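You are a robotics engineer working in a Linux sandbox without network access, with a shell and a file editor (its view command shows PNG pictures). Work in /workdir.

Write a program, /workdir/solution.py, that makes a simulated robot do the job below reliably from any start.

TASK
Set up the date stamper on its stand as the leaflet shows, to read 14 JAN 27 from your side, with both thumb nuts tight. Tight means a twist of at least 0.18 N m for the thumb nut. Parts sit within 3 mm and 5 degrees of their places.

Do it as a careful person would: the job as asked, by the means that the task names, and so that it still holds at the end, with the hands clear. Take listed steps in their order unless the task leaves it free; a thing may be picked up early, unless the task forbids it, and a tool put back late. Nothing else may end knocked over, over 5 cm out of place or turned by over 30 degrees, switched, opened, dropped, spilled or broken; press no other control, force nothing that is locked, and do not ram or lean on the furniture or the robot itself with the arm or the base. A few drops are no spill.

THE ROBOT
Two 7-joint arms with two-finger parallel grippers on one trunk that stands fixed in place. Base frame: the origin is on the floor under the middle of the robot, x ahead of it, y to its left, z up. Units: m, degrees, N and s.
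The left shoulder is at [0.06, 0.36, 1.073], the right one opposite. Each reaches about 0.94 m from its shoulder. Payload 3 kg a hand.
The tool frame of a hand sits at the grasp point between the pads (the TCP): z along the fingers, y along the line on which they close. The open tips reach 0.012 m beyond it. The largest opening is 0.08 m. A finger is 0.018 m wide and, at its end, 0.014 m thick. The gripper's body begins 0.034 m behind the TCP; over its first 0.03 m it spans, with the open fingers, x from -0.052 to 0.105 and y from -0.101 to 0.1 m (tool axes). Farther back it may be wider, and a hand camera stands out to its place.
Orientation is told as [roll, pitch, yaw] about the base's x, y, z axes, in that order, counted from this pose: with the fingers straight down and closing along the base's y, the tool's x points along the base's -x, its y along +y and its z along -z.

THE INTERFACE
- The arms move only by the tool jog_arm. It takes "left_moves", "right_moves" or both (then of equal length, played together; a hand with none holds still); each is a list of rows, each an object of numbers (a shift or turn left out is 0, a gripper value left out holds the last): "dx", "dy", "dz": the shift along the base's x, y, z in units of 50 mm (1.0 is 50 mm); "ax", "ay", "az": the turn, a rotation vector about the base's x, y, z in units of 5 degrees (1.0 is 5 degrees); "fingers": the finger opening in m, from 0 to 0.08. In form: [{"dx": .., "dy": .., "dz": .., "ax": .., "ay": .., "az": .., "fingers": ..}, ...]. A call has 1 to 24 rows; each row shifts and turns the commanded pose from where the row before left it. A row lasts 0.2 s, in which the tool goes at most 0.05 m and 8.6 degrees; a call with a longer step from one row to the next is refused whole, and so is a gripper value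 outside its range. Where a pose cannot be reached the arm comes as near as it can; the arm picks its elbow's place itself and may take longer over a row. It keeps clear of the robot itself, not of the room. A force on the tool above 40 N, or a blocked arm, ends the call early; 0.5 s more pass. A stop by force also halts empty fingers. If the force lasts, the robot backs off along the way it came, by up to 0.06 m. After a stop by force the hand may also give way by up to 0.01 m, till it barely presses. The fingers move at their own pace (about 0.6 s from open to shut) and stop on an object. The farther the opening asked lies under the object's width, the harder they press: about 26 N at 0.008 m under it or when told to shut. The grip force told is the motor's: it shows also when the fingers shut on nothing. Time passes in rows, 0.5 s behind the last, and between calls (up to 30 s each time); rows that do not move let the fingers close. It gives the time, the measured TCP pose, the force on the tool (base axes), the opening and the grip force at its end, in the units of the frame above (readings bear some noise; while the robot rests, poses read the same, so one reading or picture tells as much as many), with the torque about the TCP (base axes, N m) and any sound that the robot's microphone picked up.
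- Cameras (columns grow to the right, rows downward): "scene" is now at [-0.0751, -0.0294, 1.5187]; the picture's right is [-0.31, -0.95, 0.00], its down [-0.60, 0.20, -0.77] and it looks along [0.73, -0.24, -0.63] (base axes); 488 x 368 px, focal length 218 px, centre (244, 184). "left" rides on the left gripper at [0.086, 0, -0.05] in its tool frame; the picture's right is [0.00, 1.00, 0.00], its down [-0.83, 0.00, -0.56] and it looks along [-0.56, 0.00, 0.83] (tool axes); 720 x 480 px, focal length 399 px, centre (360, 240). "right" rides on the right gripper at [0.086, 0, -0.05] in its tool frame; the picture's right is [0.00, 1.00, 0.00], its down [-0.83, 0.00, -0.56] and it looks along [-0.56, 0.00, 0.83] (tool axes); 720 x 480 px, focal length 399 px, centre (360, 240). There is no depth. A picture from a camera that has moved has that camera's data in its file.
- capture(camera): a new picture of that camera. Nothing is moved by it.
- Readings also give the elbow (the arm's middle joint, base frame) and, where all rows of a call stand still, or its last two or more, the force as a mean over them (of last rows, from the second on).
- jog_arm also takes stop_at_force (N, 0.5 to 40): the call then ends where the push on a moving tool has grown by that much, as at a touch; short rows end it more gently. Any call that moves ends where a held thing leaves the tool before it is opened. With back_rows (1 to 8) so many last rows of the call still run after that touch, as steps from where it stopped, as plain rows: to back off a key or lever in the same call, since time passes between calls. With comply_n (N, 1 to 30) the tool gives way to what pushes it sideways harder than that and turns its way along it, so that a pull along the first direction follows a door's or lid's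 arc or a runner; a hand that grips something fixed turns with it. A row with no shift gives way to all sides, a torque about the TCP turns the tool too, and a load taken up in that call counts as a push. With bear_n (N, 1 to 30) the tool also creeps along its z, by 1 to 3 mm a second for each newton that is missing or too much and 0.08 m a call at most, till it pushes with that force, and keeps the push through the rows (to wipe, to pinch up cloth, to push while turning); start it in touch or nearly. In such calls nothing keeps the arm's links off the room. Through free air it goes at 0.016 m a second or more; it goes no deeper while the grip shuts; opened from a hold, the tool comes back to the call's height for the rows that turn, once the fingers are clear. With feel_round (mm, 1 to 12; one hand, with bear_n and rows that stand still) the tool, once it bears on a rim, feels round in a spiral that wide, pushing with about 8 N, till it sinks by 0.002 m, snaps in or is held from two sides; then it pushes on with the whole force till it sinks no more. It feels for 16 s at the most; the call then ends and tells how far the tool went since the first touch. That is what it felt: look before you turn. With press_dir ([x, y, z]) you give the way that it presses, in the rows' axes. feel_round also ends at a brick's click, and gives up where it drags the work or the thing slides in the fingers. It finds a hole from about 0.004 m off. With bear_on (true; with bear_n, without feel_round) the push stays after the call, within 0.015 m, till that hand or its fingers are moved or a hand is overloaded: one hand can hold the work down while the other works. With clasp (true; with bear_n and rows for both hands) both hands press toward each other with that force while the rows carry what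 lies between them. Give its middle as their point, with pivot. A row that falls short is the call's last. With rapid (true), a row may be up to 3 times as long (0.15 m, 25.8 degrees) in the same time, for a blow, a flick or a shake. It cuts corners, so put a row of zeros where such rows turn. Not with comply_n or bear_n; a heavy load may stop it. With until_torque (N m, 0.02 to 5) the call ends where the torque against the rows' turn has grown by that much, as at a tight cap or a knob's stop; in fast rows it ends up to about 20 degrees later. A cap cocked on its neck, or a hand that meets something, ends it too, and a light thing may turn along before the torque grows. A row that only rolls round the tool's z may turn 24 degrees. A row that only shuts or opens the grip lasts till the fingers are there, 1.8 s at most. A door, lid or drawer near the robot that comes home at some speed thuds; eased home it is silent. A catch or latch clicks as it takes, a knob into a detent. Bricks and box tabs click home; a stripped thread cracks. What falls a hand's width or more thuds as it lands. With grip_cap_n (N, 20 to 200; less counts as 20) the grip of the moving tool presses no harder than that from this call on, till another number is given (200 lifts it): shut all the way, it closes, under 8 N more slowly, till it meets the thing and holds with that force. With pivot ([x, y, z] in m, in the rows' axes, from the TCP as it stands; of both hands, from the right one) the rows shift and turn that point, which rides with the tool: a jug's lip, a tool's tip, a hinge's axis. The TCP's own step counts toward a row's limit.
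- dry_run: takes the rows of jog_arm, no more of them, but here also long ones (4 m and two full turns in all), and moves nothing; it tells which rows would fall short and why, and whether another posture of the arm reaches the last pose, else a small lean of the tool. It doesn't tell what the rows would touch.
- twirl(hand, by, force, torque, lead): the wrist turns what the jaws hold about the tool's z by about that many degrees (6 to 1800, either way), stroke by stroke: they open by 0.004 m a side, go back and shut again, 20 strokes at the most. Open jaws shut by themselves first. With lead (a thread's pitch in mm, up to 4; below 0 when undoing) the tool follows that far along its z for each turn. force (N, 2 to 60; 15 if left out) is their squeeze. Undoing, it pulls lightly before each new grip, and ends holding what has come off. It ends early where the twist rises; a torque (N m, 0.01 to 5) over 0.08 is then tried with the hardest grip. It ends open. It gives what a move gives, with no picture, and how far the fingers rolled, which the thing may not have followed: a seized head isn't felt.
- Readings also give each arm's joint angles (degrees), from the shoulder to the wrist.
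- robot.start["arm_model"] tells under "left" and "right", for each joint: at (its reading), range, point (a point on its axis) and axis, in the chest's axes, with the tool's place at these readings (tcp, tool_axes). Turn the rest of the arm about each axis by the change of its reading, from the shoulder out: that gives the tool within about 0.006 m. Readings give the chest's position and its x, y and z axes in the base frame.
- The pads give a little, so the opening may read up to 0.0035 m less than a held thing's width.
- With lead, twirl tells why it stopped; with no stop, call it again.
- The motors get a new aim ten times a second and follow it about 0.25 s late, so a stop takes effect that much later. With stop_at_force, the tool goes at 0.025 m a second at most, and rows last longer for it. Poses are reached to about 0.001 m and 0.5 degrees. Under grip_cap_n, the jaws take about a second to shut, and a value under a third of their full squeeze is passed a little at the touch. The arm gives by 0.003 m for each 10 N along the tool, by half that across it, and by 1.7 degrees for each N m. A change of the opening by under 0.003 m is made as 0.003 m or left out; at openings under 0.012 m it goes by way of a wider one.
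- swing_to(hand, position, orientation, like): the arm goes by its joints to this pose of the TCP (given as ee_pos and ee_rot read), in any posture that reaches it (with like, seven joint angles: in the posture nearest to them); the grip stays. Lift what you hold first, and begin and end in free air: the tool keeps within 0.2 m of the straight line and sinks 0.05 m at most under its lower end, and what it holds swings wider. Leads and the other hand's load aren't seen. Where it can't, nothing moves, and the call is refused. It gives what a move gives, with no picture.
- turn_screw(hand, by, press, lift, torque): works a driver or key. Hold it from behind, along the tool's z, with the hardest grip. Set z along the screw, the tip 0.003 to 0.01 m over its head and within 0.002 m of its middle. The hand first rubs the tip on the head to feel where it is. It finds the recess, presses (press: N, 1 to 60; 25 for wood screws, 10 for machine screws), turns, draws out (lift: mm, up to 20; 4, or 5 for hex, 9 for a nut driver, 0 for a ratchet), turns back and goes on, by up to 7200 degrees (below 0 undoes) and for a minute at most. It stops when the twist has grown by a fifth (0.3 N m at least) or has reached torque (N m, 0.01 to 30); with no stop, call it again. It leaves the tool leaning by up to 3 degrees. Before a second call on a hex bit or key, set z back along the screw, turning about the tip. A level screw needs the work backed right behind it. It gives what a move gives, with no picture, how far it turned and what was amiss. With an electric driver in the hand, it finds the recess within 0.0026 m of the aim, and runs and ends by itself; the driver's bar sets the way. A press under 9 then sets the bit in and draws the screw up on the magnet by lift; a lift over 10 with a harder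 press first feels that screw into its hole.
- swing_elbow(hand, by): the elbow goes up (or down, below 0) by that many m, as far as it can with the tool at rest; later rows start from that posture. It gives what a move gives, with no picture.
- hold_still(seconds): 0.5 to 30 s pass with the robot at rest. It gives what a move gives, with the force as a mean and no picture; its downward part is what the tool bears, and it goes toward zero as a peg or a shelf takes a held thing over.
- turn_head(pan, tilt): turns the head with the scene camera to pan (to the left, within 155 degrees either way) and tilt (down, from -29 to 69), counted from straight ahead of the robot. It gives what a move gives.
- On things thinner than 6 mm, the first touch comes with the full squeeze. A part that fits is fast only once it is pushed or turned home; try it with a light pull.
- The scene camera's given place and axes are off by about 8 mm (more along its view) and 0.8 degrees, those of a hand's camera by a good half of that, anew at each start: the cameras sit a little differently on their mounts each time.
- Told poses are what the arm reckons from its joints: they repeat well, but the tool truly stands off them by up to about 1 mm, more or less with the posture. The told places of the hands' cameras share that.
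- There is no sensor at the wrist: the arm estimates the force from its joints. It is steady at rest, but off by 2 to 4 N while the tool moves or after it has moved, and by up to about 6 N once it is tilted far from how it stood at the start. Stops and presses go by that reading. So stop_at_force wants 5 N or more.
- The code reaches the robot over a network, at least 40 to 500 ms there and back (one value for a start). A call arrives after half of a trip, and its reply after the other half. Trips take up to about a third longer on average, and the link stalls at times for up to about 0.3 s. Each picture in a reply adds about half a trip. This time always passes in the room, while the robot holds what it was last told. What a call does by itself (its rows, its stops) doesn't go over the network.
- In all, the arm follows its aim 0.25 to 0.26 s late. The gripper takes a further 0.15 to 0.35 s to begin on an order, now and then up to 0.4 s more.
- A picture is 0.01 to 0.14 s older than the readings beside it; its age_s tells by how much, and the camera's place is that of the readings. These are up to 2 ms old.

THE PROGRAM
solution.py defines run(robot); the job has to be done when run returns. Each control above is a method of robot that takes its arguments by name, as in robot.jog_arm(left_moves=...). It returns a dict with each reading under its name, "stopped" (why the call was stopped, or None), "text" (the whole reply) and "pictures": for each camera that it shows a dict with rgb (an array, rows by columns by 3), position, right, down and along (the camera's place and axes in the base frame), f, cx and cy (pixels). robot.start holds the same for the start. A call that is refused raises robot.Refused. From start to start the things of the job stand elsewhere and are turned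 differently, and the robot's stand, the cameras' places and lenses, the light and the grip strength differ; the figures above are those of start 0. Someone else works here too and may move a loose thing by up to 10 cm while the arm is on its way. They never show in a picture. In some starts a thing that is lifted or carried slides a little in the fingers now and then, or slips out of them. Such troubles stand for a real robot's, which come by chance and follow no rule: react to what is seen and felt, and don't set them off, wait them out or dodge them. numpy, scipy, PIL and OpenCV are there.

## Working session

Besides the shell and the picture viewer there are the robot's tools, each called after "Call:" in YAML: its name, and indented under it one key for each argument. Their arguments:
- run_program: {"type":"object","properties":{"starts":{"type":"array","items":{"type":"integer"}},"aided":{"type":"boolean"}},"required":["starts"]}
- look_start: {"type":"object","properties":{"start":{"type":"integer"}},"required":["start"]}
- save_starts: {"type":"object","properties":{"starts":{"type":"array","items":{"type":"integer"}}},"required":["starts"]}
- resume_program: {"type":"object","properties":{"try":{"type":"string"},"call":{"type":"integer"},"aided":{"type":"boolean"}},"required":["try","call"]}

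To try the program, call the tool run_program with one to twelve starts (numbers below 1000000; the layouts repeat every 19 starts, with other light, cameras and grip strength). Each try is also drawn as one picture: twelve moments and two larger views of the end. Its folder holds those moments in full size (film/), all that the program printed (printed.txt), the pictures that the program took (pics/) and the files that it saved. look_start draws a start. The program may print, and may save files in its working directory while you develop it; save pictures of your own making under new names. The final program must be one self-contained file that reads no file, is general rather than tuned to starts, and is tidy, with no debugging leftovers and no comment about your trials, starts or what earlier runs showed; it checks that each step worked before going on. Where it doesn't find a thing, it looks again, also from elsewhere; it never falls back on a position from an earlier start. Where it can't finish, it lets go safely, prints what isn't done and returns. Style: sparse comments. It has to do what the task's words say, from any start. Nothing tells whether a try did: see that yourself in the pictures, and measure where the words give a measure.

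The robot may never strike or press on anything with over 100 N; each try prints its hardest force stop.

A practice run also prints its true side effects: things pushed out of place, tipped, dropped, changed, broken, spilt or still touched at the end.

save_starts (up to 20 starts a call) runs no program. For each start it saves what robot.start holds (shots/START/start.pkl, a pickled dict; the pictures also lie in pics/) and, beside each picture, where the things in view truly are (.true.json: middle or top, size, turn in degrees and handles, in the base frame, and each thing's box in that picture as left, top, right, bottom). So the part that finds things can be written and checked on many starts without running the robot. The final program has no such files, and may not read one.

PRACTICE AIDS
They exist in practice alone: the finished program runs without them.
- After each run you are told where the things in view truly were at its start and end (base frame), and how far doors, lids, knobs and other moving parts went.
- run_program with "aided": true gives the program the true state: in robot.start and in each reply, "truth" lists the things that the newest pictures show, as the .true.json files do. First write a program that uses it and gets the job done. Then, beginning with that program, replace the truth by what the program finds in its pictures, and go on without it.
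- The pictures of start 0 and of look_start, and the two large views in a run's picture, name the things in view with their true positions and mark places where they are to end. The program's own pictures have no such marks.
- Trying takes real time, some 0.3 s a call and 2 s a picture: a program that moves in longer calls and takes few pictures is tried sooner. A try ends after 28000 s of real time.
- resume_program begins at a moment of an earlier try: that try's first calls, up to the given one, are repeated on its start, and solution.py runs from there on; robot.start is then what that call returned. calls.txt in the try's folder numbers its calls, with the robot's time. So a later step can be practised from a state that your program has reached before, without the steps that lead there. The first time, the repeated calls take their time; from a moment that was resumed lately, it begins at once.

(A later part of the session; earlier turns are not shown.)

```bash
cd /workdir/runs; sed -n '/^v30 /,/^v60 /p' 029_start71/log.txt | cut -c1-170; grep -n "SURPRISE" 029*/log.txt
```

```text
v30     held 0.66 [ 0.08 -0.05  0.07] 0.32 0.53 [ 1.11 -0.03 -0.53] 4.11
v31     held 0.53 [-0.   -0.04 -0.02] 0.08 0.47 [ 0.99 -0.01 -0.65] 3.67
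v31     confirm frame 0.69 [-0.49 -0.09  0.  ] 0.38
v32     held 0.40 [-0.    0.12  0.67] 0.15 0.52 [1.28 0.15 2.82] 4.72
v32     confirm frame 0.68 [-0.08 -0.07  0.  ] 0.05
v32   felt [ 0.56 -0.21  7.88] [0.1 0.1 0.6]
v32   felt [ 0.16 -0.21  7.78] [0.4 0.3 0.2]
v32   sunk [ 0.16 -0.21  4.28] [0.4 0.3 0.2]
v33     held 0.53 [ 0.01 -0.06 -0.13] 0.03 0.53 [ 0.04 -0.06 -0.09] 0.12
v33     confirm frame 0.70 [ 0.44  0.38 -0.  ] 0.57
v33   felt [ 0.3  -0.11  8.21] [ 3.1  1.4 -0.4]
v33   felt [ 0.   -0.11  8.11] [3.3 1.6 1.1]
v33   sunk [ 0.   -0.11  4.61] [3.3 1.6 1.1]
v34     held 0.51 [0.06 0.04 0.05] 0.26 0.51 [0.1  0.05 0.08] 0.39
v34     confirm frame 0.73 [0.14 0.5  0.01] 0.03
v34   felt [-0.11 -0.23 10.76] [ 0.5 -0.6 -0.6]
v34   felt [-0.31 -0.53 10.26] [ 0.  -0.9 -1.8]
v34   sunk [ 0.39 -0.53  6.76] [ 0.  -0.9 -1.8]
v35     held 0.54 [ 0.06 -0.06  0.06] 0.22 0.54 [ 0.09 -0.06  0.07] 0.32
v35     confirm frame 0.72 [ 0.33 -0.03  0.01] 0.38
v35   felt [0.51 0.18 6.7 ] [ 1.1  0.1 -0.3]
v35   felt [0.31 0.08 6.8 ] [1.8 0.4 0.4]
v35   sunk [-0.39  0.08  3.3 ] [1.8 0.4 0.4]
v36     held 0.50 [0.03 0.1  0.  ] 0.11 0.50 [0.05 0.1  0.02] 0.18
v36     confirm frame 0.72 [-0.26  0.09  0.01] 0.08
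v36   felt [ 0.11 -0.97  8.6 ] [ 1.3 -1.2 -0.6]
v36   felt [ 0.11 -1.07  7.5 ] [ 0.1 -3.  -0.1]
v36   sunk [ 0.11 -0.37  4.  ] [ 0.1 -3.  -0.1]
v36   short by [-0.49  1.73  0.1 ] 0.44 [-23.6, 49.3, 27.9, 91.1, -21.3, 44.8, -71.0] [ 0.6  1.  -2.8]
v37     held 0.50 [ 0.02 -0.01 -0.  ] 0.06 0.50 [ 0.02 -0.01 -0.  ] 0.08
v37     confirm frame 0.70 [-0.62  0.09  0.  ] 0.06
v37   felt [0.67 0.25 6.  ] [ 2.9  0.5 -1. ]
v37   felt [0.37 0.35 5.9 ] [ 2.9 -0.1 -1.3]
v37   sunk [ 0.37 -0.35  2.4 ] [ 2.9 -0.1 -1.3]
v37 SURPRISE the month does not go home
v45     confirm leaflet 0.75 [0.15 0.01 0.01] 0.05
v45     confirm stand 0.71 [-0.25  0.56  0.02] 0.06
v45     confirm board 0.65 [ 0.03 -0.05 -0.01] 0.08
v45     confirm handle 0.60 [0.05 0.07 0.  ] 0.04
v45     confirm first nut 0.66 [ 0.11  0.   -0.  ] 0.02
v45     confirm second nut 0.66 [-0.25 -0.05  0.  ] 0.08
v45     confirm spare day 0.72 [ 0.13 -0.03 -0.01] 0.63
v45     confirm spare month 0.83 [ 0.07 -0.08 -0.  ] 0.30
v45     confirm year 0.90 [ 0.18 -0.09 -0.01] 0.24
v45     confirm spare year 0.70 [ 0.13 -0.12 -0.  ] 0.61
v45     confirm frame 0.75 [ 0.25 -0.73  0.02] 0.12
v45     confirm day 0.97 [ 0.3  0.6 -0. ] 0.68
v45   felt [1.4  1.4  8.22] [ 0.3 -0.5 -0.3]
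v45   felt [1.9  0.9  8.22] [ 0.2 -0.8 -0.9]
v45   down [1.9  0.9  5.22] [ 0.2 -0.8 -0.9]
v46     confirm month 0.56 [-0.13 -0.23 -0.  ] 0.35
v46 table 729.42 front 0.55 leaflet 0.75; stand 0.71; board 0.65; handle 0.60; first nut 0.66; second nut 0.66; spare day 0.72; spare month 0.83; year 0.90; spare year 0.
v46 MONTH 1.17 right lean 5.51 0.03 seat
v47     confirm month 0.51 [ 0.38  0.3  -0.  ] 0.27
v48     confirm month 0.54 [-0.82 -0.38 -0.01] 0.21
v48   grip 19.90 43.70 [ 2.7 -0.8  1.6]
v49   in hand 0.46 [ 0.13 -0.21  0.49] 0.60
v50     held 0.54 [-0.08 -0.02 -0.12] 0.29 0.54 [-0.11 -0.02 -0.14] 0.41
v51     held 0.54 [0.01 0.19 0.06] 0.20 0.54 [0.01 0.19 0.06] 0.20
v51     confirm frame 0.73 [-0.01 -0.23  0.  ] 0.07
v52     held 0.55 [ 0.01 -0.08  0.03] 0.10 0.55 [ 0.02 -0.08  0.03] 0.10
v52     confirm frame 0.70 [-0.03 -0.14 -0.  ] 0.03
v52   felt [-0.1  -0.04 21.8 ] [1.6 0.  1.1]
v52   felt [-0.1  -0.04 21.8 ] [2.2 0.1 0.7]
v52   sunk [-0.1  -0.04 18.3 ] [2.2 0.1 0.7]
v53     held 0.54 [-0.01 -0.03 -0.03] 0.08 0.54 [-0.02 -0.04 -0.04] 0.10
v53     confirm frame 0.69 [ 0.3   0.12 -0.  ] 0.07
v53   felt [ 0.    0.24 21.64] [ 0.9 -0.2 -0.7]
v53   felt [ 0.2   0.24 21.54] [ 0.2 -0.3 -0.8]
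v53   sunk [ 0.2   0.24 18.04] [ 0.2 -0.3 -0.8]
v54     held 0.54 [0.   0.01 0.01] 0.05 0.54 [-0.01  0.01 -0.  ] 0.04
v54     confirm frame 0.69 [ 0.32  0.2  -0.  ] 0.08
v54   felt [ 0.16 -0.56 21.63] [ 2.3 -0.6 -0.4]
v54   felt [ 0.06 -0.56 21.63] [ 2.3 -0.5 -0.5]
v54   sunk [ 0.76 -0.56 18.13] [ 2.3 -0.5 -0.5]
v55     held 0.56 [-0.01 -0.02 -0.01] 0.07 0.56 [-0.02 -0.02 -0.03] 0.09
v55     confirm frame 0.70 [ 0.52 -0.37  0.  ] 0.09
v55   felt [ 0.15 -0.09 21.34] [ 3.3  0.4 -0.3]
v55   felt [ 0.15 -0.09 21.34] [ 3.1  0.1 -1. ]
v55   sunk [-0.55 -0.09 17.84] [ 3.1  0.1 -1. ]
v56     held 0.54 [-0.01  0.06 -0.01] 0.07 0.54 [-0.01  0.06 -0.01] 0.06
v56     confirm frame 0.70 [-0.19  0.23 -0.01] 0.07
v56   felt [ 0.1   0.29 21.75] [ 2.2  0.5 -0.3]
v56   felt [ 0.    0.39 21.75] [ 2.2  0.9 -0.1]
v56   sunk [ 0.    1.09 18.25] [ 2.2  0.9 -0.1]
v57     held 0.54 [-0.02  0.07 -0.04] 0.11 0.54 [-0.03  0.07 -0.05] 0.14
v57     confirm frame 0.71 [-0.05 -0.02 -0.  ] 0.02
v57   felt [-0.29 -0.9  13.3 ] [ 0.1 -2.1 -0.3]
v57   felt [-0.49 -0.9  12.8 ] [ 0.  -2.3  0.3]
v57   sunk [-0.49 -1.6   9.3 ] [ 0.  -2.3  0.3]
v57 SURPRISE the month does not go home
v65     confirm leaflet 0.73 [ 0.03 -0.05  0.  ] 0.01
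v65     confirm stand 0.82 [ 0.12 -0.16  0.01] 0.03
v65     confirm board 0.65 [ 0.19  0.02 -0.01] 0.06
v65     confirm handle 0.60 [ 0.1   0.02 -0.01] 0.03
v65     confirm first nut 0.67 [ 0.05  0.03 -0.  ] 0.02
v65     confirm second nut 0.63 [ 0.02 -0.04 -0.  ] 0.10
v65     confirm spare day 0.75 [ 0.06  0.04 -0.  ] 0.23
v65     confirm spare month 0.85 [ 0.17  0.05 -0.  ] 0.17
v65     confirm year 0.92 [ 0.07 -0.02  0.  ] 0.07
v65     confirm spare year 0.76 [ 0.02  0.07 -0.  ] 0.84
v65     confirm frame 0.73 [0.2  0.63 0.01] 0.08
v65     confirm day 0.90 [-0.08 -0.15 -0.01] 0.92
v65   felt [ 0.66  0.28 11.45] [ 1.7 -0.4  1.2]
v65   felt [ 0.66  0.28 11.45] [ 1.5 -0.1  1.1]
v65   down [0.66 0.28 8.45] [ 1.5 -0.1  1.1]
v66     confirm month 0.64 [ 3.71  0.58 -0.  ] 0.30
v66 table 729.42 front 0.55 leaflet 0.73; stand 0.82; board 0.65; handle 0.60; first nut 0.67; second nut 0.63; spare day 0.75; spare month 0.85; year 0.92; spare year 0.
v66 MONTH 2.62 right lean 0.57 0.06 seat
v67     confirm month 0.63 [ 0.07  0.17 -0.  ] 0.02
v68     confirm month 0.62 [ 0.    0.08 -0.  ] 0.09
v68   grip 19.90 43.20 [ 0.6 -0.1  0. ]
v69   in hand 0.50 [0.46 0.15 0.05] 0.92
v70     held 0.60 [ 0.05 -0.06 -0.01] 0.22 0.52 [ 1.2  -0.05 -0.61] 4.44
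v71     held 0.58 [ 0.02 -0.02 -0.11] 0.23 0.54 [ 1.19 -0.02 -0.54] 4.39
v71     confirm frame 0.71 [-0.4  -0.36  0.  ] 0.05
v72     held 0.59 [0.08 0.04 0.03] 0.34 0.54 [ 1.2   0.06 -0.37] 4.42
v72     confirm frame 0.70 [ 0.19  0.07 -0.01] 0.03
v72   sunk [ 0.23 -0.28  0.41] [ 2.7 -0.1 -0.4]
v73     confirm month 0.77 [ 0.26 -0.    0.  ] 0.60
v73 YEAR 21.92 right lean 40.01 40.00 [ 0.75 -0.49  0.73]
v74     confirm year 0.64 [ 0.3 -0.2  0. ] 0.39
v75     confirm year 0.55 [-0.14  0.15 -0.  ] 1.13
v75   grip 20.30 43.00 [ 1.3 -2.2  1.7]
v76   in hand 0.47 [-0.4  -0.12  0.45] 1.52
v77     held 0.37 [ 0.02 -0.33 -0.03] 0.19 0.38 [-1.33  0.18 -4.33] 6.78
v77   short by [-1.62 -0.78  0.24] 0.32 [-50.7, 51.1, 38.9, 97.1, 18.3, 36.2, 80.3] [ 2.5  2.4 -1. ]
v77   down [ 0.98  0.42 -0.29] [2.9 2.  3.9]
v78     confirm year 0.69 [0.75 0.77 0.  ] 0.26
v78 YEAR 2.59 right lean 0.00 0.07 seat
v79     confirm year 0.69 [-0.43 -0.53 -0.  ] 0.28
v80     confirm year 0.67 [-0.    0.24  0.  ] 0.33
v80   grip 19.90 42.90 [ 0.3 -1.9 -0.6]
v81   in hand 0.55 [-0.11  0.15  0.23] 0.78
v82     held 0.58 [ 0.09 -0.    0.11] 0.32 0.59 [ 0.25 -0.    0.13] 0.92
v83     held 0.54 [0.07 0.04 1.15] 0.28 0.55 [0.15 0.04 1.2 ] 0.57
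v83     confirm frame 0.71 [ 0.1  -0.29  0.  ] 0.07
v84     held 0.57 [0.07 0.02 0.08] 0.26 0.58 [0.13 0.02 0.11] 0.48
v84     confirm frame 0.77 [0.16 0.07 0.  ] 0.01
v84   sunk [0.03 0.1  0.19] [1.7 0.2 0.5]
v85     confirm year 0.74 [0.06 0.18 0.  ] 0.24
v88     confirm stand 0.64 [ 0.15 -0.05  0.01] 0.19
v88     confirm frame 0.72 [-0.18  0.42 -0.  ] 0.29
v88     confirm day 0.76 [ 0.08  0.02 -0.  ] 0.63
v88     confirm month 0.72 [-0.2   0.36 -0.  ] 0.22
v88     confirm year 0.70 [ 0.1  -0.08 -0.  ] 0.33
v88 HANDLE 2.20 right lean 0.01 0.08 seat
v89     confirm handle 0.70 [ 0.27  0.06 -0.  ] 0.02
v90     confirm handle 0.72 [-0.27 -0.25 -0.  ] 0.10
v90   grip 30.40 43.00 [ 3.5 -1.1 -2.7]
v91   in hand 0.74 [-0.13  0.28  0.11] 0.19
v92     held 0.71 [ 0.03  0.02 -0.  ] 0.09 0.71 [ 0.04  0.02 -0.01] 0.10
v93     held 0.71 [-0.   -0.01  0.  ] 0.15 0.71 [-0.   -0.01  0.  ] 0.15
v93     confirm frame 0.72 [-0.13  0.13 -0.01] 0.01
v94     held 0.70 [-0.02  0.   -0.02] 0.08 0.70 [-0.02  0.   -0.01] 0.08
v94     confirm frame 0.72 [ 0.21 -0.04 -0.  ] 0.02
v94   sunk [0.45 0.16 0.09] [1.7 1.7 2.1]
v95     confirm handle 0.73 [ 0.17  0.48 -0.  ] 0.09
v95 FIRST NUT 3.23 right lean 0.00 0.07 seat
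v96     confirm first nut 0.61 [-0.01 -0.08  0.  ] 0.74
v97     confirm first nut 0.58 [-0.03 -0.23  0.  ] 7.84
v97   grip 24.90 43.70 [ 2.  -0.5  0. ]
v98   in hand 0.59 [-0.06  0.09 -0.48] 0.14
v99     held 0.63 [-0.05  0.01 -0.18] 0.50 0.63 [-0.1  -0.   -0.21] 0.95
v100     held 0.67 [ 0.03 -0.08 -0.21] 0.30 0.68 [ 0.14 -0.03 -0.29] 1.32
v100     confirm frame 0.68 [-0.4  -0.13 -0.  ] 0.18
v101     held 0.67 [ 0.04 -0.03 -0.07] 0.39 0.68 [ 0.11  0.03 -0.09] 0.98
v101     confirm frame 0.72 [ 0.21 -0.18 -0.  ] 0.11
v101   sunk [ 0.08  0.14 -0.02] [-0.2 -0.4  1.3]
v102     confirm first nut 0.68 [-0.58 -0.1   0.  ] 2.74
v103     confirm frame 0.64 [-0.24 -0.03 -0.  ] 0.02
v105     confirm frame 0.72 [0.15 0.22 0.01] 0.04
v105   gauge 0.69 [ 764.9  -287.59  798.32] over seat 5.71 arc 95
v107     confirm frame 0.70 [ 0.1  -0.17 -0.  ] 0.10
v107   gauge 0.67 [ 764.48 -287.31  793.82] over seat 1.20 arc 95
v108     confirm frame 0.64 [-0.23 -0.01 -0.  ] 0.08
v110     confirm frame 0.68 [0.23 0.23 0.  ] 0.08
v110   gauge 0.63 [ 764.67 -286.67  793.11] over seat 0.50 arc 85
v110 SECOND NUT 0.41 right lean 0.00 0.08 seat
v111     confirm second nut 0.66 [-0.06 -0.42  0.  ] 4.47
v112     confirm second nut 0.62 [-0.1   0.26  0.01] 5.20
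v112   grip 24.80 43.20 [ 1.3 -0.7  0.8]
v113   in hand 0.62 [-0.24 -0.37 -0.17] 0.37
v114     held 0.64 [-0.04  0.1  -0.16] 0.42 0.64 [-0.08  0.09 -0.18] 0.79
v115     held 0.69 [ 0.05  0.05 -0.3 ] 0.47 0.69 [ 0.13  0.03 -0.33] 1.20
v115     confirm frame 0.66 [-0.11  0.1   0.  ] 0.11
v116     held 0.68 [ 0.04  0.05 -0.02] 0.38 0.68 [ 0.09  0.04 -0.02] 0.80
v116     confirm frame 0.66 [-0.08 -0.   -0.  ] 0.11
v116   sunk [-0.06 -0.46 -0.15] [0.4 0.3 1.9]
v117     confirm second nut 0.67 [-0.28 -0.86 -0.  ] 0.76
v117   short by [ 0.42  1.4  -1.07] 0.00 [-46.9, 60.8, 56.4, 89.5, -56.0, 61.3, -110.2] [ 2.9 -1.2  0.8]
v118     confirm frame 0.72 [-0.04 -0.62 -0.  ] 0.05
v120     confirm frame 0.71 [ 0.01  0.09 -0.01] 0.28
v120   gauge 0.70 [ 748.94 -406.53  798.25] over seat 5.81 arc 105
v122     confirm frame 0.71 [-0.06 -0.04 -0.01] 0.01
v122   gauge 0.68 [ 748.96 -406.61  793.86] over seat 1.43 arc 105
v123     confirm frame 0.73 [ 0.28 -0.04 -0.  ] 0.22
v125     confirm frame 0.71 [-0.14  0.07 -0.  ] 0.23
v125   gauge 0.67 [ 748.94 -406.66  792.86] over seat 0.44 arc 95
v126     confirm frame 0.74 [-0.15 -0.14 -0.  ] 0.25
v128     confirm frame 0.73 [0.15 0.13 0.  ] 0.02
v128   gauge 0.68 [ 748.85 -406.62  792.94] over seat 0.53 arc 90
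v128   stroke [0.1] sunk 0.20 0.10
v128   stroke [0.08] sunk 0.00 0.10
v128   stroke [0.04] sunk 0.10 0.00
v128   stroke [0.] sunk 0.10 0.10
v128   stroke [0.14] sunk 0.50 0.00
v128   stroke [0.22] sunk 2.80 0.00
v128   stroke [0.32 0.37 0.42 0.35 0.25 0.15 0.06 0.32 0.38 0.37 0.37 0.27] sunk 2.90 0.10
v129     confirm frame 0.64 [ 0.13  0.18 -0.  ] 0.03
v131     confirm frame 0.70 [-0.17  0.16  0.02] 0.13
v131   gauge 0.65 [ 764.7  -287.02  792.79] over seat 0.17 arc 85
v131   stroke [0.3] sunk 1.10 0.00
v131   stroke [0.13] sunk 1.80 0.00
v131   stroke [-0.08  0.06  0.34  0.47  0.48  0.41  0.35  0.25  0.21  0.06 -0.01  0.19] sunk 3.30 0.10
v132     confirm frame 0.67 [-1.   -0.06 -0.  ] 0.21
v134     confirm frame 0.72 [ 0.2  -0.24 -0.01] 0.02
v134   gauge 0.67 [ 748.25 -406.84  792.57] over seat 0.17 arc 85
v134   stroke [0.52] sunk 3.30 0.10
v134   stroke [0.05 0.21 0.29 0.42 0.3  0.26 0.23 0.13 0.14 0.15 0.29 0.43] sunk 3.70 0.10
v137     confirm stand 0.60 [-0.25  0.    0.01] 0.12
v137     confirm frame 0.76 [ 0.64  0.35 -0.  ] 0.27
v137     confirm handle 0.72 [ 0.88 -0.16  0.  ] 0.02
v137     confirm first nut 0.67 [0.36 0.01 0.  ] 1.17
v137     confirm second nut 0.69 [-0.45  0.67  0.  ] 1.71
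029_start71/log.txt:76:v37 SURPRISE the month does not go home
029_start71/log.txt:132:v57 SURPRISE the month does not go home
029_start72/log.txt:35:v25 SURPRISE something is in the way of the month
029_start72/log.txt:52:v34 SURPRISE the month is not where it was
029_start72/log.txt:110:v68 SURPRISE the arm was stopped (stopped in row 4 (right hand): the held thing left the tool; the commanded pose is now the measured one)
029_start72/log.txt:131:v80 SURPRISE the handle is not where it was
029_start73/log.txt:83:v51 SURPRISE the first nut is not where it was
029_start74/log.txt:82:v57 SURPRISE the arm was stopped (stopped in row 4 (right hand): the held thing left the tool; the commanded pose is now the measured one)
029_start75/log.txt:75:v49 SURPRISE the handle is not where it was
029_start76/log.txt:79:v51 SURPRISE the first nut is not where it was
```

```bash
cd /workdir/work; cat src/a_geom.py src/b_parts.py
```

```text
"""Assembles the date stamper on its stand so that it reads 14 JAN 27 from the robot's side."""
import collections
import contextlib
import copy
import functools
import itertools

import cv2
import numpy as np
from scipy import ndimage
from scipy.spatial.transform import Rotation

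MM = 0.001
UP = np.array([0.0, 0.0, 1.0])


# ---------------------------------------------------------------- poses

def turn(roll=0.0, pitch=0.0, yaw=0.0):
    a, b, c = np.radians([roll, pitch, yaw])
    ca, sa, cb, sb, cc, sc = np.cos(a), np.sin(a), np.cos(b), np.sin(b), np.cos(c), np.sin(c)
    return np.array([[cc * cb, cc * sb * sa - sc * ca, cc * sb * ca + sc * sa],
                     [sc * cb, sc * sb * sa + cc * ca, sc * sb * ca - cc * sa],
                     [-sb, cb * sa, cb * ca]])


def pose(p=(0, 0, 0), roll=0.0, pitch=0.0, yaw=0.0):
    T = np.eye(4)
    T[:3, :3], T[:3, 3] = turn(roll, pitch, yaw), p
    return T


def inverse(T):
    out = np.eye(4)
    out[:3, :3], out[:3, 3] = T[:3, :3].T, -T[:3, :3].T @ T[:3, 3]
    return out


def apply(T, points):
    return np.asarray(points) @ T[:3, :3].T + T[:3, 3]


def shifted(T, by):
    out = T.copy()
    out[:3, 3] += by
    return out


def at_height(T, z):
    return shifted(T, (z - T[2, 3]) * UP)


def nudged(T, x, about=(0, 0, 0)):
    """T shifted by x[:3] mm and turned by x[3:] degrees about its own point `about`."""
    out = np.eye(4)
    out[:3, :3] = turn(*x[3:6]) @ T[:3, :3]
    out[:3, 3] = apply(T, about) + np.asarray(x[:3]) * MM - out[:3, :3] @ about
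    return out


def wrap(angle, period=360.0):
    return (angle + period / 2) % period - period / 2


def heading(v):
    return np.degrees(np.arctan2(v[1], v[0]))


def tilt_of(T):
    return np.degrees(np.arccos(np.clip(T[2, 2], -1, 1)))


def angle_between(A, B):
    return np.degrees(np.arccos(np.clip((np.trace(A[:3, :3].T @ B[:3, :3]) - 1) / 2, -1, 1)))


def unit(v):
    return v / np.maximum(np.linalg.norm(v, axis=-1, keepdims=True), 1e-12)


# ---------------------------------------------------------------- shapes

def spread(a, b, step, ends=False):
    n = max(2, int(round(np.linalg.norm(np.subtract(b, a)) / step + 0.123)))
    s = np.linspace(0, 1, n + 1) if ends else (np.arange(n) + 0.5) / n
    return np.asarray(a) + np.multiply.outer(s, np.subtract(b, a))


class Shape:
    """Boxes (x0, x1, y0, y1, z0, z1), turned solids (x, y, [(r, z), ...]) and marks on them, given in mm."""

    def __init__(self, boxes=(), lathes=(), rings=(), lines=(), step=2.0, plain=()):
        self.boxes = np.array([*boxes, *plain], float).reshape(-1, 3, 2) * MM
        self.cones = np.array([(x, y, *a, *b) for x, y, outline in lathes
                               for a, b in zip(outline, outline[1:])], float).reshape(-1, 6) * MM
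        step *= MM
        edges = [self._box_edges(box, step) for box in self.boxes[:len(boxes)]]
        for a, b in np.array(lines, float).reshape(-1, 2, 3) * MM:
            points = spread(a, b, step)
            edges.append(np.c_[points, np.tile(unit(b - a), (len(points), 1))])
        for x, y, z, r in np.array(rings, float).reshape(-1, 4) * MM:
            a = spread(0, 2 * np.pi, min(0.35, step / r))
            c, s = np.cos(a), np.sin(a)
            edges.append(np.c_[x + r * c, y + r * s, z + 0 * a, -s, c, 0 * a])
        self.edges = np.vstack(edges + [np.zeros((0, 6))])
        self.flanks = np.array([(x, y, *rz, (r0 - r1) / (z1 - z0)) for x, y, r0, z0, r1, z1 in self.cones
                                for rz in spread((r0, z0), (r1, z1), step)]).reshape(-1, 5)
        self.planes = np.array([self._box_planes(b) for b in self.boxes] + [self._cone_planes(c) for c in self.cones])
        self.skin = self.surface(5 * MM)
        self.middle = (self.skin.min(0) + self.skin.max(0)) / 2
        self.radius = np.linalg.norm(self.skin - self.middle, axis=1).max()

    def _box_edges(self, box, step):
        found = []
        for axis, i, j in itertools.product(range(3), (0, 1), (0, 1)):
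            u, v = (axis + 1) % 3, (axis + 2) % 3
            ends = np.zeros((2, 3))
            ends[:, axis], ends[:, u], ends[:, v] = box[axis], box[u, i], box[v, j]
            points = spread(*ends, step)
            filled = 0
            for du, dv in itertools.product((-0.2 * MM, 0.2 * MM), repeat=2):
                q = (points + du * np.eye(3)[u] + dv * np.eye(3)[v])[:, None]
                filled = filled + ((q > self.boxes[..., 0]) & (q < self.boxes[..., 1])).all(2).any(1)
            points = points[filled % 2 == 1]
            found.append(np.c_[points, np.tile(np.eye(3)[axis], (len(points), 1))])
        return np.vstack(found)

    @staticmethod
    def _box_planes(box):
        planes = np.r_[np.c_[-np.eye(3), box[:, 0]], np.c_[np.eye(3), -box[:, 1]]]
        return np.r_[planes, planes]

    @staticmethod
    def _cone_planes(cone):
        x, y, r0, z0, r1, z1 = cone
        a = np.arange(10) * np.pi / 5
        slope = 0.94 * (r0 - r1) / (z1 - z0)
        sides = np.c_[np.cos(a), np.sin(a), slope + 0 * a, -np.cos(a) * x - np.sin(a) * y - 0.94 * r0 - slope * z0]
        return np.r_[sides, [[0, 0, -1, z0], [0, 0, 1, -z1]]]

    def surface(self, step):
        points = []
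        for box in self.boxes:
            grid = np.stack(np.meshgrid(*[spread(a, b, step, ends=True) for a, b in box]), -1).reshape(-1, 3)
            points.append(grid[np.isclose(grid[..., None], box).any((1, 2))])
        for x, y, r0, z0, r1, z1 in self.cones:
            corners = (0, z0), (r0, z0), (r1, z1), (0, z1)
            for r, z in np.vstack([spread(a, b, step, ends=True) for a, b in zip(corners, corners[1:])]):
                a = spread(0, 2 * np.pi, step / max(r, step))
                points.append(np.c_[x + r * np.cos(a), y + r * np.sin(a), z + 0 * a])
        return np.vstack(points)

    def cloud(self):
        return self.surface(1.4 * MM)

    def outline(self, eye):
        """Points and directions of all edges, with the turned solids' contours as seen from eye."""
        x, y, r, z, slope = self.flanks.T
        cosine = (r + slope * (z - eye[2])) / np.maximum(np.hypot(eye[0] - x, eye[1] - y), 1e-6)
        parts = [self.edges]
        for side in (-1, 1):
            a = np.arctan2(eye[1] - y, eye[0] - x) + side * np.arccos(np.clip(cosine, -1, 1))
            points = np.c_[x + r * np.cos(a), y + r * np.sin(a), z]
            along = unit(np.cross(np.c_[np.cos(a), np.sin(a), slope], points - eye))
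            parts.append(np.c_[points, along][abs(cosine) < 1])
        return np.vstack(parts)

    def hides(self, points, eye):
        """Which of the points this shape hides from eye, both in its own frame."""
        at_point = np.einsum('spk,nk->nsp', self.planes[..., :3], points, optimize=True) + self.planes[..., 3] + 0.06 * MM
        at_eye = self.planes[..., :3] @ eye + self.planes[..., 3] + 0.06 * MM
        cross = at_point / (at_point - at_eye + 1e-15)
        enter = np.where(at_point > 0, np.where(at_eye > 0, 2.0, cross), 0.0).max(2)
        leave = np.where(at_eye > 0, cross, 1.0).min(2)
        return (enter < leave).any(1)

    def distance(self, points):
        """Rough distance of points, given in the shape's frame, from it."""
        return (np.einsum('spk,nk->nsp', self.planes[..., :3], points, optimize=True) + self.planes[..., 3]).max(2).min(1)



# ---------------------------------------------------------------- the things (sizes in mm, origin under the middle)

# Hue in degrees, saturation and brightness beside the table's, each as (from, to).
COLOURS = dict(red=((-14, 10), (0.15, 1), (0.1, 9)), orange=((13, 30), (0.22, 1), (0.1, 9)),
               blue=((-160, -120), (0.11, 1), (0.1, 9)), green=((85, 170), (0.08, 1), (0.08, 9)),
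               brass=((37, 58), (0.17, 1), (0.06, 9)), wood=((22, 40), (0.08, 0.27), (0.2, 9)),
               black=((-999, 999), (-1, 0.1), (-1, 0.42)), dark=((-999, 999), (-1, 0.1), (-1, 0.62)),
               grey=((-999, 999), (-1, 0.08), (0.4, 9)))

LETTERING = """
...+##+...+####+.. ......+++..+++++..++++.+#+.. ..+###++.+#######+
..+####...#####+.. .....+###..#####+.+###+###.. .#######++#######+
.+#####..+#####+.. .....+###.+#####+.+###+###.. +#######++#######+
.+#####..+#####+.. .....+###.+#####+.+###+###.. +###+####....+###+
..+####..######+.. .....+###.+#####+.+#######.. +###+####....####.
...+###.+######+.. .....+###.+######.+#######.. +###+###+...+###+.
...+###.+##+###+.. .....+###.+##+###.+#######.. .++++###+...+###+.
...+###++##+###+.. .....+###.+##+###.+#######.. ....+###+...####..
...+###+###+###+.. .+##++###+###+###++#######.. ...+###+...+###+..
...+###+###+###+.. .+##++###+###+###++#######.. ..+###+....+###...
...+###+###+####.. .+##++###+###+###++#######.. ..####.....####...
...+############+. .+##++###+#######++#######.. .+###+....+###+...
...+############+. .+#######+#######++##+####.. .####+++..+###+...
...+###+++++###+.. .+######++###++##++##++###.. +#######+.+###+...
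...+###.....###+.. ..+#####.+###.+##++##++###.. +########.####....
...+##+.....+#++.. ...++++...+++..+++++++.+++.. +#######+.+##+....
...+###++######+.. ...######++#####++#####+.... ..+###+....+###+..
..+####+#######+.. ..+######+######++######+... .+######..+######.
.+#####+#######+.. ..+######+######++#######... .#######++#######+
.+#####+###++++... ..+###++++###++..+###+###... +###+###++###+###+
..+####+####+++... ..+###+...###+...+##++###... +###.+###+##+.+#+.
...+###+#######+.. ..+###++++###+...+###+###... +###.+###+###.....
...+###+#######+.. ..+######+#####+++######+... .++++###++######+.
...+###+###+####.. ..+######+######++######+... ....+###++#######.
...+###++++++###.. ..+####+++######++###+###... ...+###+.+#######+
...+###++++++###+. ..+###+...###++..+###+###+.. ...###+..+##++###+
...+###+###++###+. ..+###....###+...+###+###+.. ..+###...+##+.###+
...+###+###++###.. ..+###....###+...+###+###+.. .+###+...+##+.###+
...+###+########.. ..+###....####++++###+###+.. .####+++++###+###+
...+###+#######+.. ..+###+...######++#######... +#######++#######.
...+###++######+.. ...###....######++######+... +#######+.+#####+.
...++++..++#++.... ...+#+....++#+++++++++++.... .+++++++...+++++..
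"""


class Kind:
    """A sort of thing: its shape, where it bears its colour, and how it can rest (roll, pitch, period of its yaw)."""

    def __init__(self, shape, colour, rests=((0, 0, 180),), painted=None, word=None, contrast=1.0):
        self.shape, self.colour, self.contrast, self.ink = shape, colour, contrast, None
        self.long = shape.radius > 0.05
        self.rests = [(self.lying(roll, pitch), period) for roll, pitch, period in rests]
        painted = painted or shape
        skin = painted.skin[np.linspace(0, len(painted.skin) - 1, 60).astype(int)]
        self.paint = skin + 1.5 * MM * unit(painted.middle - skin)
        if word is not None:
            ink = np.array([['.+#'.index(c) for c in row] for row in LETTERING.split()[word % 3::3]], float)
            self.ink = np.roll(np.split(ink, 2), word // 3, 0)
            _, rows, columns = self.ink.shape
            row, column = np.indices((rows, columns)).reshape(2, -1) + 0.5
            self.letters = np.c_[column - columns / 2, rows / 2 - row, 31 + 0 * row] * MM

    def lying(self, roll, pitch):
        T = pose(roll=roll, pitch=pitch)
        return shifted(T, -UP * apply(T, self.shape.skin)[:, 2].min())

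    def leanings(self):
        """The ways in which it may have come to lie against something."""
        return [self.lying(roll, pitch) for pitch in np.arange(-4, 5) * (7 if self.long else 20)
                for roll in np.linspace(0, 180, round(9 * np.cos(np.radians(pitch))) + 1)]


def both_ends(boxes):
    return [*boxes, *[(-b[1], -b[0], *b[2:]) for b in boxes]]


def border(x0, x1, y0, y1):
    corners = [(x0, y0, 0), (x1, y0, 0), (x1, y1, 0), (x0, y1, 0)]
    return list(zip(corners, corners[1:] + corners[:1]))


def type_block(half, colour, word):
    shape = Shape([(-half, half, -10.35, 10.35, 18.3, 31), (2 - half, half - 2, -7.87, 7.87, 2.3, 18.3)], step=1.5,
                  plain=[(2.7 - half, half - 2.7, -7.2, 7.2, 0, 2.3)])
    return Kind(shape, colour, [(0, 0, 180), (81, 0, 360), (0, 83, 360), (180, 0, 180)],
                Shape(plain=[(1 - half, half - 1, -9, 9, 8, 27)]), word)


STUDS = (-60, 60)
KNOB = (0, 0, [(10.7, 5.6), (7.9, 12), (7.9, 21.8), (15.2, 32.8), (15.9, 46), (14.5, 50.4), (8, 53.7)])

STAND = Kind(Shape([(-94.4, 94.4, -39.65, 39.65, 4.5, 21.1)] + both_ends(
    [(52.5, 81.8, -25.9, 25.9, 21.1, 29), (52.5, 81.8, 21.85, 25.9, 29, 35), (52.5, 81.8, -25.9, -21.85, 29, 35),
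     (76.7, 81.8, -21.85, 21.85, 29, 35)]), plain=[(-85, 85, -30, 30, 0, 4.5)], step=3), 'dark', contrast=0.75)
FRAME = Kind(Shape([(-75, 75, 8.35, 20, 0, 14), (-75, 75, -20, -8.35, 0, 14)] + both_ends(
    [(13.9, 20.1, -8.35, 8.35, 0, 14), (38.9, 75, -8.35, 8.35, 0, 14)]), [(x, 0, [(2.9, 14), (2.9, 44)]) for x in STUDS]),
    'grey', [(0, 0, 180), (90, 0, 360), (120, 0, 360)], Shape(plain=[(-75, 75, 12, 20, 6, 14), (-75, 75, -20, -12, 6, 14)]))
HANDLE = Kind(Shape([(-75, 75, -14, 14, 0, 5.6)], [KNOB], [(x, 0, 5.6, 3.35) for x in STUDS]),
              'wood', [(0, 0, 180), (87, 0, 360)], Shape(lathes=[KNOB]))
NUT = Kind(Shape([], [(0, 0, [(13, 4.3), (13, 12.4)]), (0, 0, [(6, 0), (6, 4.3)])],
                 [(0, 0, 12.4, 12.8), (0, 0, 4.3, 12.8), (0, 0, 12.4, 3.5), (0, 0, 0, 3.5)], step=1.5),
           'brass', [(0, 0, 1), (180, 0, 1), (90, 0, 360)])
DAY, MONTH, YEAR = type_block(10.82, 'red', 0), type_block(15.35, 'blue', 1), type_block(10.82, 'black', 2)
SPARES = [type_block(10.82, 'orange', 3), type_block(15.35, 'green', 4), type_block(10.82, 'grey', 5)]
BOARD = Kind(Shape([(-85, 85, -57.5, 57.5, 0, 8)], step=5), 'wood')
LEAFLET = Kind(Shape(plain=[(-210, 210, 0, 300, -8, 0)], step=6, lines=[
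    *border(-210, 210, 0, 300), *border(-201, 201, 8, 94), *border(19, 181, 11.5, 80), *border(35, 165, 28, 63)]),
    'dark', [(60.65, 0, 360)], Shape(plain=[(20, 180, 14, 24, 0, 0), (20, 180, 68, 78, 0, 0)]))
PAD = Shape(plain=[(-9, 9, -1, 14, -6, 11.5), (-12, 12, 9, 30, -36, -4), (-14, 14, 20, 45, -60, -22)])
```

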